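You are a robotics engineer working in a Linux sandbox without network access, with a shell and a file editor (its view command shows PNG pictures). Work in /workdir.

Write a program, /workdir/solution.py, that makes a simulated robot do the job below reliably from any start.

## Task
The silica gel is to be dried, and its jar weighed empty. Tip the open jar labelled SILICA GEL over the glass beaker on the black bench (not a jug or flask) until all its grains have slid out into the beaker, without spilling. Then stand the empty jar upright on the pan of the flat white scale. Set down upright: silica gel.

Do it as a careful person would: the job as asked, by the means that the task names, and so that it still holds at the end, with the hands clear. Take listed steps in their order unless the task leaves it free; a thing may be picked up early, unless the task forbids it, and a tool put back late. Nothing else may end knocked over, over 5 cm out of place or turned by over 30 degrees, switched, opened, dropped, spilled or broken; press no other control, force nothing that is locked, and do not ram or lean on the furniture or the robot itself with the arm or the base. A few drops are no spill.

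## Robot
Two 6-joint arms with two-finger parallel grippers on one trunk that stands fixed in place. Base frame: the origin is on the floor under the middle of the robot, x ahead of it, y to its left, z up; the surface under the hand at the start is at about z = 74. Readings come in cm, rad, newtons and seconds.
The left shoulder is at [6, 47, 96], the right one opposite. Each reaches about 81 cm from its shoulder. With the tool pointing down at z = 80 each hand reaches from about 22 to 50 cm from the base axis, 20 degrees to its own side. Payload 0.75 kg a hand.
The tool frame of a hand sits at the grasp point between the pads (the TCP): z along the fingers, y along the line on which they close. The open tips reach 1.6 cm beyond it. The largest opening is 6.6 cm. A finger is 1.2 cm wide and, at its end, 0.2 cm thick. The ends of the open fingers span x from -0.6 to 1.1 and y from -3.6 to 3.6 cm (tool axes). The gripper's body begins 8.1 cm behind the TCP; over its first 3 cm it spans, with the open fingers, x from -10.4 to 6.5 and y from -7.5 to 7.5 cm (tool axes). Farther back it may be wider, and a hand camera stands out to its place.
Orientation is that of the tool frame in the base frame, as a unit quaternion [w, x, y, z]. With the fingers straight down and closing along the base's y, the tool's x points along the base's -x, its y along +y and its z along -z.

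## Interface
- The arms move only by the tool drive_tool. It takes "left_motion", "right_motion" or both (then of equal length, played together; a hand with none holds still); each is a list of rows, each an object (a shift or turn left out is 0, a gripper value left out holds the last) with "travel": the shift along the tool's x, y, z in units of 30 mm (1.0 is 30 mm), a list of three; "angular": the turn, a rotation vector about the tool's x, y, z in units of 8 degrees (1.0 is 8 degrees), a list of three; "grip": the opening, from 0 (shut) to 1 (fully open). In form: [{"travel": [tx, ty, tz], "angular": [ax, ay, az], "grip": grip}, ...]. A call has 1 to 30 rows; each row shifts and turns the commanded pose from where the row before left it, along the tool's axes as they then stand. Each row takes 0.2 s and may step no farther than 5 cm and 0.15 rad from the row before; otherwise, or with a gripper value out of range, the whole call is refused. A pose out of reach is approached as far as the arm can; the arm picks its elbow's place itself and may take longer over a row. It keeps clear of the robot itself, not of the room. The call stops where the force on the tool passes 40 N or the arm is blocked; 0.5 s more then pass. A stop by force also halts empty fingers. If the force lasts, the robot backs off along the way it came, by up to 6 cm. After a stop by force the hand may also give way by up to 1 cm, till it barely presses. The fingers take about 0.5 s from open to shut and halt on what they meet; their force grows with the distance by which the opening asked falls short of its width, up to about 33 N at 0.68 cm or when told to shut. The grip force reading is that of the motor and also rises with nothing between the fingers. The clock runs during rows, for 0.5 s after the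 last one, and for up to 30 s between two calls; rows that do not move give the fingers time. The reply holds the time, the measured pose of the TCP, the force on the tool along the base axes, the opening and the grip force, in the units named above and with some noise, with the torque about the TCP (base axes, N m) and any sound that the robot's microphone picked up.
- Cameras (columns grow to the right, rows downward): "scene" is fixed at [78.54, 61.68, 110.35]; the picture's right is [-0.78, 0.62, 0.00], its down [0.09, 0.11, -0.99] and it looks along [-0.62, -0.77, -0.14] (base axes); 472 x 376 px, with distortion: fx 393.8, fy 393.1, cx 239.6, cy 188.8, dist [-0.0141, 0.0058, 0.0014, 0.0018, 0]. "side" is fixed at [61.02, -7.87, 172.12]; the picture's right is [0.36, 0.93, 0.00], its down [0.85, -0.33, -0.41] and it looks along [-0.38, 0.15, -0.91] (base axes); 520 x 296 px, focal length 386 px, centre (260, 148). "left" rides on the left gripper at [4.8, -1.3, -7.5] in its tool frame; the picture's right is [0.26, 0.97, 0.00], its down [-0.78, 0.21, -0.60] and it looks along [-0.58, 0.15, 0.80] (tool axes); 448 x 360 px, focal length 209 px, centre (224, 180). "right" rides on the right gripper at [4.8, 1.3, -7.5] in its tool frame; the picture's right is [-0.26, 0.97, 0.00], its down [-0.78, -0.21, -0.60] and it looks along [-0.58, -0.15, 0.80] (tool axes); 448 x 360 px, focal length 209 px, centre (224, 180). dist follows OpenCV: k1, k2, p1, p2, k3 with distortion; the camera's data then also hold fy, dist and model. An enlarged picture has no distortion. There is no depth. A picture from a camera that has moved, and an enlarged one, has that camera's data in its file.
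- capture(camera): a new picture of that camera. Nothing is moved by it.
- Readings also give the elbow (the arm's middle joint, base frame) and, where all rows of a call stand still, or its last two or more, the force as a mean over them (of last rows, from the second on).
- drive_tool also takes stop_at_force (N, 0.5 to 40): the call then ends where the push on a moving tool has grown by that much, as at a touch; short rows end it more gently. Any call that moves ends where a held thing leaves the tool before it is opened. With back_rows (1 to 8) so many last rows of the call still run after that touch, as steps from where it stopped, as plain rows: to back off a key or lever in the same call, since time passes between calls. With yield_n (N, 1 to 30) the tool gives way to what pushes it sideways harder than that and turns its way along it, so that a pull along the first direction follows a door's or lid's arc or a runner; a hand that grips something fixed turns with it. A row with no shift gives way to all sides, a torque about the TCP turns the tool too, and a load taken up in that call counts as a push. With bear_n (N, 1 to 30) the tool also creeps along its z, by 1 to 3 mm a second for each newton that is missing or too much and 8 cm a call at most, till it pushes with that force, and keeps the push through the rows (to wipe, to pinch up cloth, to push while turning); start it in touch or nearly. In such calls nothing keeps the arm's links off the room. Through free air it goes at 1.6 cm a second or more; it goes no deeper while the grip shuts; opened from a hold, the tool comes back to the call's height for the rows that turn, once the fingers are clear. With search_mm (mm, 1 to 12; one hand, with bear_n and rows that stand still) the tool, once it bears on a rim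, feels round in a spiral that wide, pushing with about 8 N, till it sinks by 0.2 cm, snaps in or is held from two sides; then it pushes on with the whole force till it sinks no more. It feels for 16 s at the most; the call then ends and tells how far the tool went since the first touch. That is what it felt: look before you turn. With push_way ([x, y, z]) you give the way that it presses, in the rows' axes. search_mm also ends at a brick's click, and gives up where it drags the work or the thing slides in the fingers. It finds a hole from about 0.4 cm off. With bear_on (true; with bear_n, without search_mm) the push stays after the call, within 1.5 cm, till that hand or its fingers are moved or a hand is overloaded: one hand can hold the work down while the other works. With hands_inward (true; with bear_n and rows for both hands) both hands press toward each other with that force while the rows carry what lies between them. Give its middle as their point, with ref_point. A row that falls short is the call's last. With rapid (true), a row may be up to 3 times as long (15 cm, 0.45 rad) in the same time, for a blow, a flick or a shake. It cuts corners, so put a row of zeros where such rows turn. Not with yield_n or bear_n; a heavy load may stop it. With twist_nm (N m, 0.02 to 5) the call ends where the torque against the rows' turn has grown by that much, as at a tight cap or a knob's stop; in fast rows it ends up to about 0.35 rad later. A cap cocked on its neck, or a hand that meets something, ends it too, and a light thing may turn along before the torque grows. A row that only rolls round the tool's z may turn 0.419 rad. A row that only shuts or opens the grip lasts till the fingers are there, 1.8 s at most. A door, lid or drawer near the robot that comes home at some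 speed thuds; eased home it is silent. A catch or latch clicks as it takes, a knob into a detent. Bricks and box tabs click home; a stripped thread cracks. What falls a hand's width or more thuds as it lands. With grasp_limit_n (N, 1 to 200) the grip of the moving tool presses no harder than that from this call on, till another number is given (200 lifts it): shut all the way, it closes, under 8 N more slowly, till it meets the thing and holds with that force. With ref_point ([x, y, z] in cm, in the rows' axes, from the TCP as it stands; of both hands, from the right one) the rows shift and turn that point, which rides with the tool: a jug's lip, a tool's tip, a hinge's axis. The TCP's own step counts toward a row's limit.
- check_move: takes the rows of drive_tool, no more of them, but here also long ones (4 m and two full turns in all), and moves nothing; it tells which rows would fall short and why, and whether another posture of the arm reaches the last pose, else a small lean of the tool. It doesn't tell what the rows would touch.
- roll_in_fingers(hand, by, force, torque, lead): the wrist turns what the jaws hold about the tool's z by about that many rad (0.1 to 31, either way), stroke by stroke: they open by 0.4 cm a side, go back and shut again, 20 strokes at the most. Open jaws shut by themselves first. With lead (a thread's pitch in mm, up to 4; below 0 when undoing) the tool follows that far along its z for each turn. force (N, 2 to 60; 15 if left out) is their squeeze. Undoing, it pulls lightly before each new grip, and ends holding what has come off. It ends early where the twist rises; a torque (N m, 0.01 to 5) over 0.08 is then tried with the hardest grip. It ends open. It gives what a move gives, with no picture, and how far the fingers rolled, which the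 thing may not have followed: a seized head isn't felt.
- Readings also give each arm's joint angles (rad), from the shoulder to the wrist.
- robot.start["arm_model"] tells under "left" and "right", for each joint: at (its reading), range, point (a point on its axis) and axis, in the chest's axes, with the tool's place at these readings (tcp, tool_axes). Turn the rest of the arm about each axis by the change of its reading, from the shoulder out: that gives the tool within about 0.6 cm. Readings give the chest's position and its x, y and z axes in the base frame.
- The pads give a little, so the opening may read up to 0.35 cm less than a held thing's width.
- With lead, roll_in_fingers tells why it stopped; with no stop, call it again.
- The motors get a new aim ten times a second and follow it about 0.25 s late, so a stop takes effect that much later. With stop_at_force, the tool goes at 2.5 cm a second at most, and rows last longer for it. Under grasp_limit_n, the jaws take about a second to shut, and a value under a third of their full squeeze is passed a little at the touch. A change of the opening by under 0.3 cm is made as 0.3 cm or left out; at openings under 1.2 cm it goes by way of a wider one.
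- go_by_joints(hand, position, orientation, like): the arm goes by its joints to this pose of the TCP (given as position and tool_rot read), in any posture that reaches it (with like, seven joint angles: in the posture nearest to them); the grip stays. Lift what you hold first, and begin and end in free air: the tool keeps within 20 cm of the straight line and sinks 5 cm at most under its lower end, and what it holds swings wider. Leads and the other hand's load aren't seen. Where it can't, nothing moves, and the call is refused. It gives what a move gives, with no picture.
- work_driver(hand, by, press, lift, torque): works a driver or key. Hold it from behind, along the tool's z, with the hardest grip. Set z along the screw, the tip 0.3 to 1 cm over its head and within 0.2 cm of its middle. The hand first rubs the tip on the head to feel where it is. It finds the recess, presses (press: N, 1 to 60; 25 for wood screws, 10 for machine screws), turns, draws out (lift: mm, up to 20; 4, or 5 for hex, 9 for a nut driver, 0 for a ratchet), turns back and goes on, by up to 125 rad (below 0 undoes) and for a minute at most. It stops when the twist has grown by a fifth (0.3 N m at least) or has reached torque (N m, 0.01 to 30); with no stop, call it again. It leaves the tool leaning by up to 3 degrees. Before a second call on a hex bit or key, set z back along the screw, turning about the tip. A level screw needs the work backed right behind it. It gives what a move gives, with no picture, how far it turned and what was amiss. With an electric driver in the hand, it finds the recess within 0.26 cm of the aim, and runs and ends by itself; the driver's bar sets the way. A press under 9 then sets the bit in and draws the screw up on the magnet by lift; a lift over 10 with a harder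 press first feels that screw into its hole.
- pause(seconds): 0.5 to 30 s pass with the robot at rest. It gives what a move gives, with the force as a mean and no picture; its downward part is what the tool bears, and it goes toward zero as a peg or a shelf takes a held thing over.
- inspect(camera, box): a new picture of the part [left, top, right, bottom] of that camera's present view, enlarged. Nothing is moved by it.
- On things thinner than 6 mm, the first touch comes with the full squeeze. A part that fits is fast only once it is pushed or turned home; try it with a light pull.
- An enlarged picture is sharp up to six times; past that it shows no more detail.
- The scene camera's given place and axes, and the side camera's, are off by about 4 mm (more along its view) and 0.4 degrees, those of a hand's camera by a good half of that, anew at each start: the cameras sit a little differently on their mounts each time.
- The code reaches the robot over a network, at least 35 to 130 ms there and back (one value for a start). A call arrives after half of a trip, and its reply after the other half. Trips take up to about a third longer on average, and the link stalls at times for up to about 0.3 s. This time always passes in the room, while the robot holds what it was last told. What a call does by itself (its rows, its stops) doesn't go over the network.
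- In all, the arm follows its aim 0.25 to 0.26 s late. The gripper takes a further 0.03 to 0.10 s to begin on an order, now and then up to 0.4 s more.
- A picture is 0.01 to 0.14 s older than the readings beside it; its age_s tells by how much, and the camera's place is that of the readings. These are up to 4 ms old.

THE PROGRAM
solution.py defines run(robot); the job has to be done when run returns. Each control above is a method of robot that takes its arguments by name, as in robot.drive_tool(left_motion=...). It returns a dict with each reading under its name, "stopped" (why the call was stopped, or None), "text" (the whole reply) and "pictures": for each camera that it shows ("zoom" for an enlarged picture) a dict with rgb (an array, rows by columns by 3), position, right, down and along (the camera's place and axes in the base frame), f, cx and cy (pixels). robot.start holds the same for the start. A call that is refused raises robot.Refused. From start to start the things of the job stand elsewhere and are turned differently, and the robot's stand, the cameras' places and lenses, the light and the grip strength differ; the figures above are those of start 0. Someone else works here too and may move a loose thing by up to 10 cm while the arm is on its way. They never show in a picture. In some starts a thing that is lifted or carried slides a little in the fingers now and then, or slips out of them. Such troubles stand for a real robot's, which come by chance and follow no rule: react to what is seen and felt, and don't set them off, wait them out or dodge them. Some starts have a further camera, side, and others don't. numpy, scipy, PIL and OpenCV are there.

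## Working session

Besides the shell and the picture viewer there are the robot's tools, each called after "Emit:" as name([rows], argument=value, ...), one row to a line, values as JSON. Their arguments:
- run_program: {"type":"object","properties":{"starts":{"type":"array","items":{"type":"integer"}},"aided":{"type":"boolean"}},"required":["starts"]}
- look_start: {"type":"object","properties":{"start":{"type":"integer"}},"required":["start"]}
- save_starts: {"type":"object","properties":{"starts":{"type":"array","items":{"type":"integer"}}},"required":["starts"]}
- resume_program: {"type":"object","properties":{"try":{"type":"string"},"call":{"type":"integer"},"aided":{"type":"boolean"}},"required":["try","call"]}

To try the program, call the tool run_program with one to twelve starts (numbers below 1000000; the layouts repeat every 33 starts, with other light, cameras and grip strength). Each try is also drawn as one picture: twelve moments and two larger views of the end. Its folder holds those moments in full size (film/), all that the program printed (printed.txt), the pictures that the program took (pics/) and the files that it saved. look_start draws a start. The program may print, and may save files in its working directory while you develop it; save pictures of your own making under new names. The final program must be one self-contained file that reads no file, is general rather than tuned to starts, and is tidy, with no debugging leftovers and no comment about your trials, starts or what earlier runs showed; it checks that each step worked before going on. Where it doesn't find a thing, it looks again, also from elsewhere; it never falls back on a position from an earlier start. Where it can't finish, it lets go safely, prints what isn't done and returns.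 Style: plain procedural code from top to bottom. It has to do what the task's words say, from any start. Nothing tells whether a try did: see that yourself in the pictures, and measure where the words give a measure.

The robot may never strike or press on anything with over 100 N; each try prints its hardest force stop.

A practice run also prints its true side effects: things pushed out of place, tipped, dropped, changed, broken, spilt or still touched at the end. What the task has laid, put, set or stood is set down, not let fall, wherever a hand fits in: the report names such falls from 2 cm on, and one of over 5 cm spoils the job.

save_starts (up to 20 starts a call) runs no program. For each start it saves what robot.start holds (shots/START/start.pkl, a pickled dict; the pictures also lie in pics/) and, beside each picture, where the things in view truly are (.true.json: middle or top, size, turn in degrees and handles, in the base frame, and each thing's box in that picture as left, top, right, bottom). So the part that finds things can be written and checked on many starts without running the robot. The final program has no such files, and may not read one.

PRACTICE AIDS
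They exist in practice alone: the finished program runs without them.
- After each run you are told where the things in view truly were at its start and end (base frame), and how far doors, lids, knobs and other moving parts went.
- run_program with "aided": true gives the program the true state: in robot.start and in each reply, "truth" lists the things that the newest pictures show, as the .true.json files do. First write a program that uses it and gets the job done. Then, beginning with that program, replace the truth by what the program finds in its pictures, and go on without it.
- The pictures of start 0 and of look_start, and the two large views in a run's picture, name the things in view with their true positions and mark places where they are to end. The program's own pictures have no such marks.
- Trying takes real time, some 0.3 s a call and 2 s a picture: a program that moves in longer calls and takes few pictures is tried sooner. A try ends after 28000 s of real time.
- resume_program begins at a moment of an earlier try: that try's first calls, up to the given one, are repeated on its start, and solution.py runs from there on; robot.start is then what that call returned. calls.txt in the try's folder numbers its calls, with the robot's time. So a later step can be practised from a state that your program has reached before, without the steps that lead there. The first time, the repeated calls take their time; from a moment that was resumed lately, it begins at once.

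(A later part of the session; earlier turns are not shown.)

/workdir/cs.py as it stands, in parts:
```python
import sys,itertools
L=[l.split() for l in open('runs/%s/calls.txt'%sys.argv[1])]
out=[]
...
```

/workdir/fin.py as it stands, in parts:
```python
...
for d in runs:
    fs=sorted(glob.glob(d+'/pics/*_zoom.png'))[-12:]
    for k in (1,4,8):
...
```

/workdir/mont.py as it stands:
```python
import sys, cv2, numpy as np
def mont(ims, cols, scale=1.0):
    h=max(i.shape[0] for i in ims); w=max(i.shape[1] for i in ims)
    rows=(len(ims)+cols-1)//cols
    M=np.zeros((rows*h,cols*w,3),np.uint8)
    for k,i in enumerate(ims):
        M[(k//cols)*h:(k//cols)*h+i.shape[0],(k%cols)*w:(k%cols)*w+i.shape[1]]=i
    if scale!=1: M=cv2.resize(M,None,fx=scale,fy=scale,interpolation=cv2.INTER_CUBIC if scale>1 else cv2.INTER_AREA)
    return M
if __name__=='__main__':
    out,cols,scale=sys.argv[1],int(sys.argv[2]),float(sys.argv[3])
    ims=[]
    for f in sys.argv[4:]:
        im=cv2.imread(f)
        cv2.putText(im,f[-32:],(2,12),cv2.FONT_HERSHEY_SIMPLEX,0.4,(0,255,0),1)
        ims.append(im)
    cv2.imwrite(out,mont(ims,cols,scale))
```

View /workdir/v/a.png

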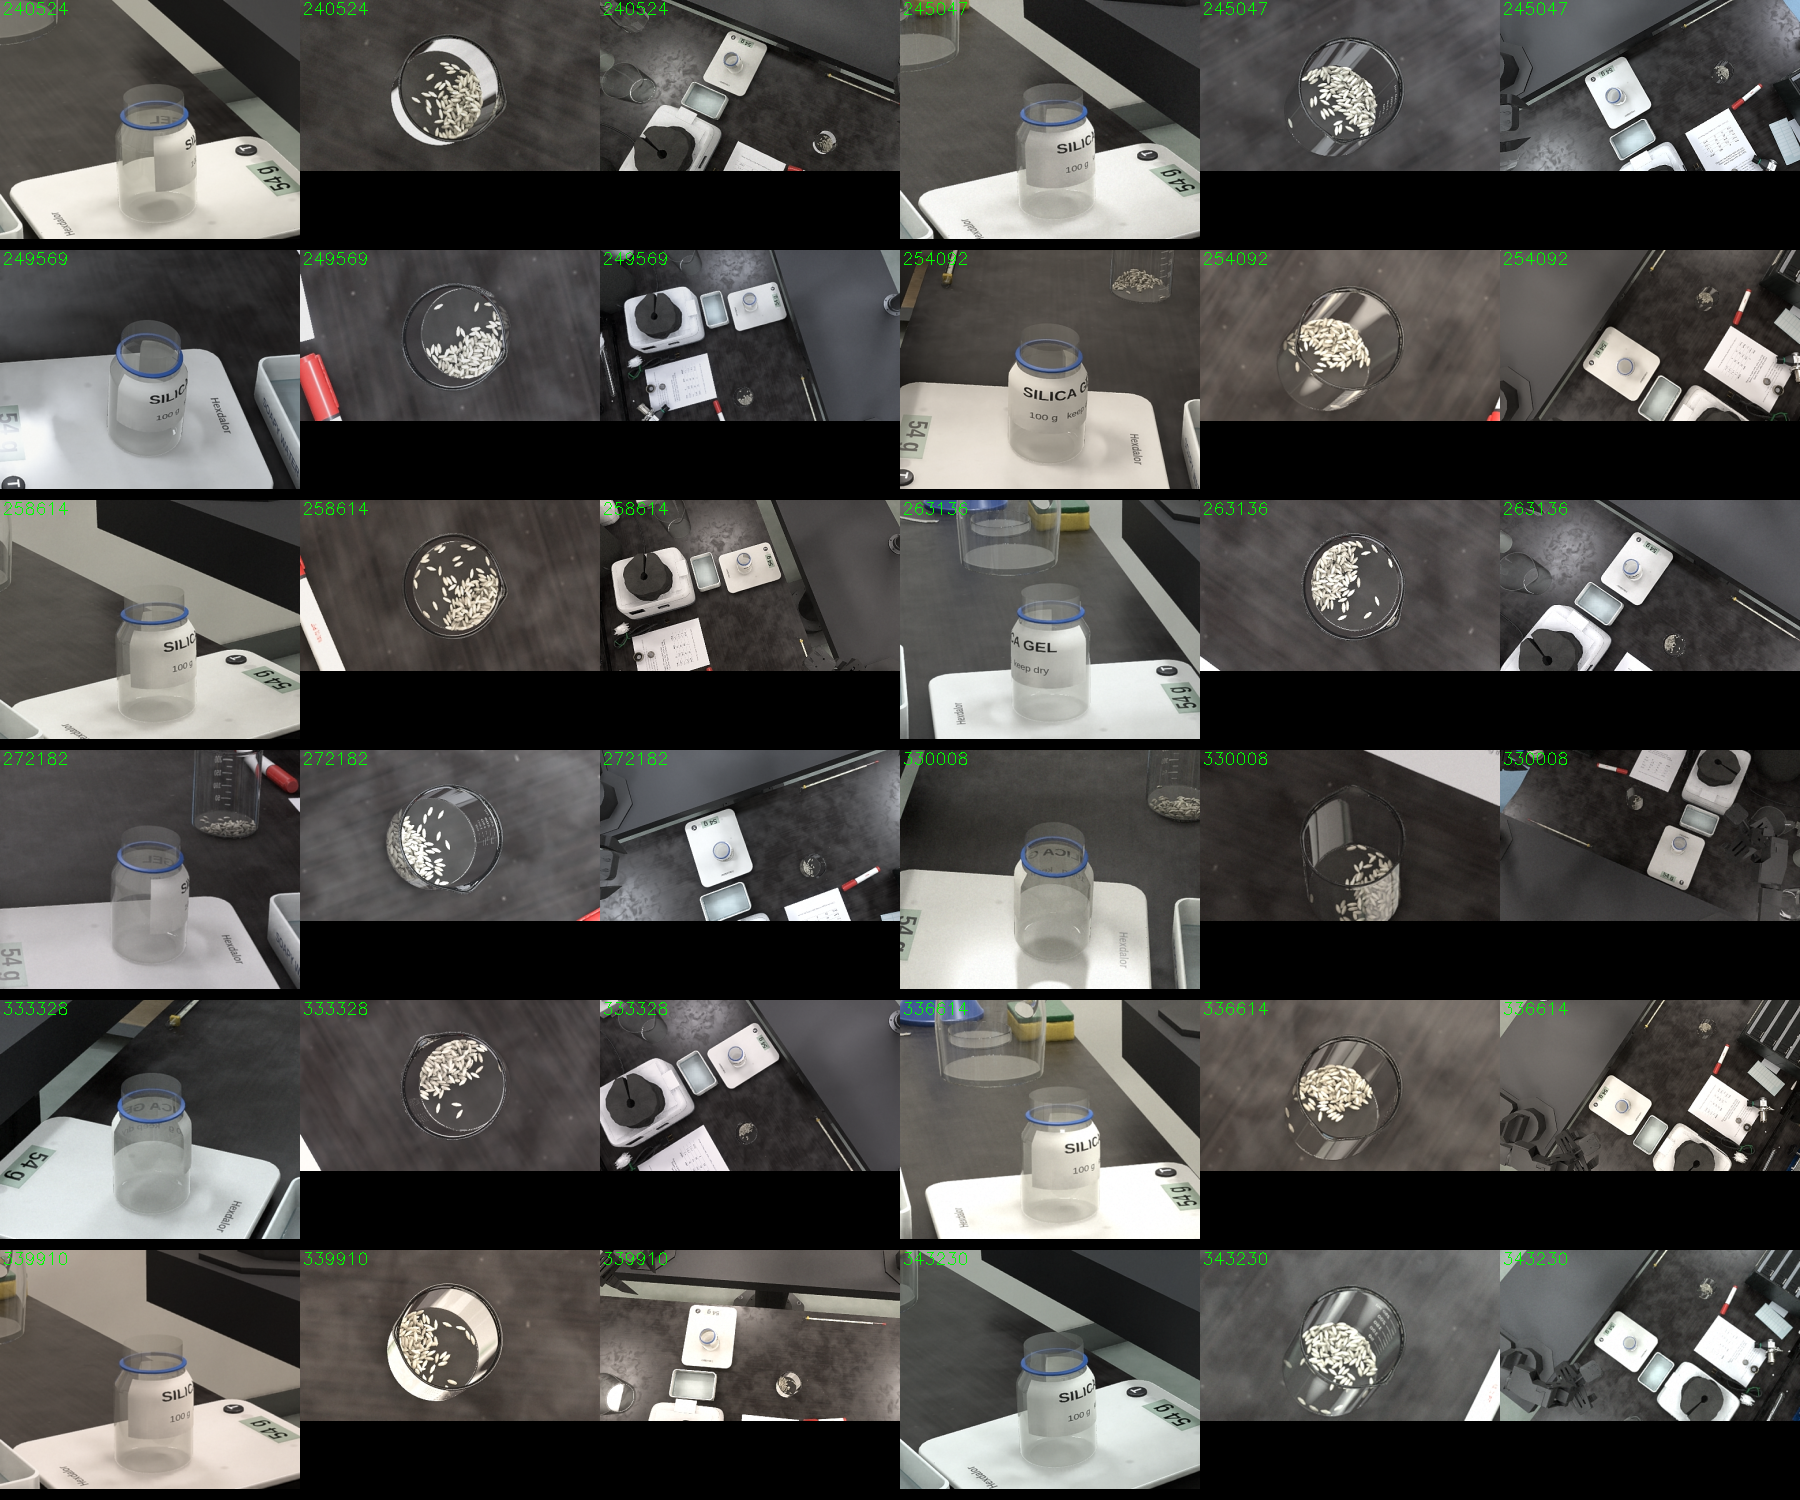

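```bash
cd /workdir; cat > rz.py <<'E'
import cv2,glob,numpy as np
from mont import mont
ims=[]
for run,call in (('249569',83),('272182',80),('330008',81),('339910',242)):
    d='runs/032_start'+run
    L=[l.split() for l in open(d+'/calls.txt')]
    n=sum(l[3]=='inspect' for l in L if int(l[0])<=call)
    m=0
    for l in L:
        if int(l[0])>call:
            if l[3]!='inspect': break
            m+=1
    fs=sorted(glob.glob(d+'/pics/*_zoom.png'))[n:n+m]
    for f in fs[4:8]:
        im=cv2.imread(f); s=280/max(im.shape[:2]); im=cv2.resize(im,None,fx=s,fy=s,interpolation=cv2.INTER_AREA)
        cv2.putText(im,run,(2,14),0,0.55,(0,255,0),1); ims.append(im)
cv2.imwrite('v/a.png',mont(ims,4))
E
python3 rz.py; md5sum solution.py clean_v31.py runs/032_start339910/solution.py runs/031_start186253/solution.py
```

```text
a7e0adeec64eeddebbec8e41a0d66c41  solution.py
a7e0adeec64eeddebbec8e41a0d66c41  clean_v31.py
a7e0adeec64eeddebbec8e41a0d66c41  runs/032_start339910/solution.py
a7e0adeec64eeddebbec8e41a0d66c41  runs/031_start186253/solution.py
```

View /workdir/v/a.png

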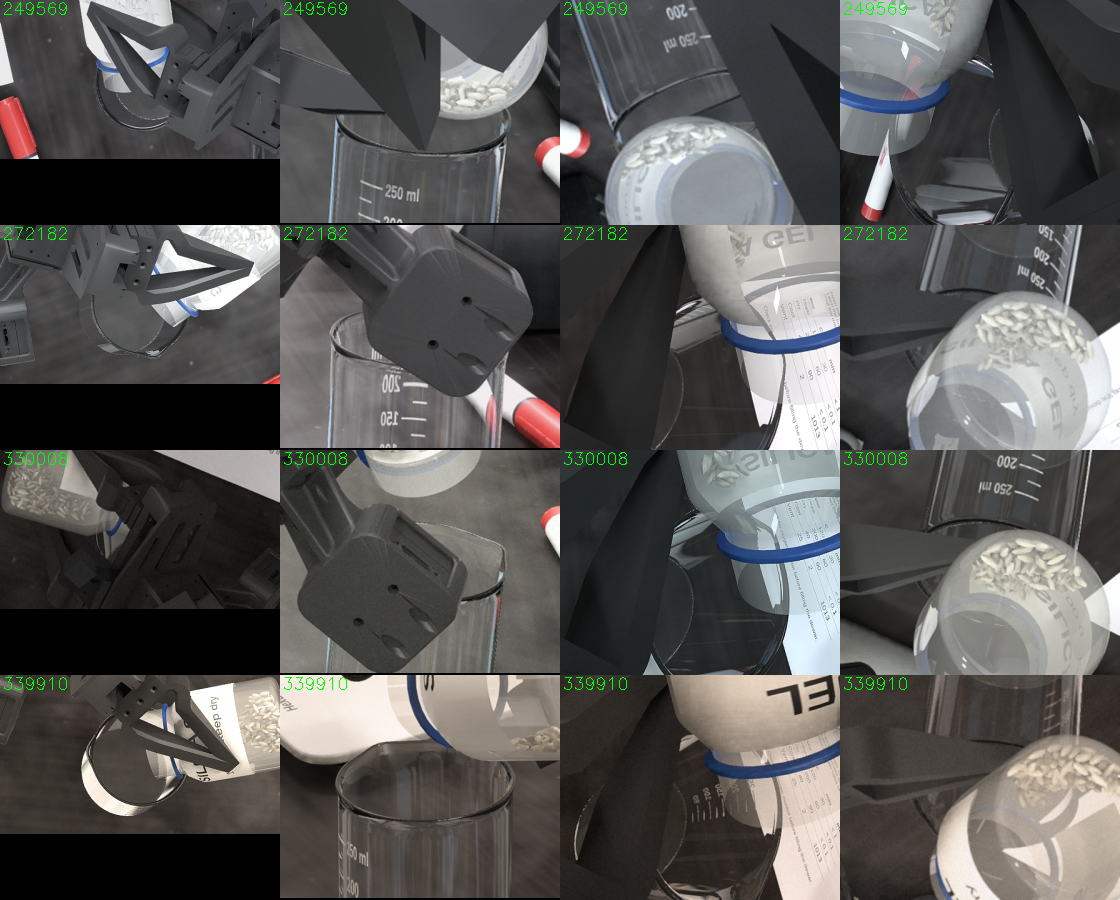

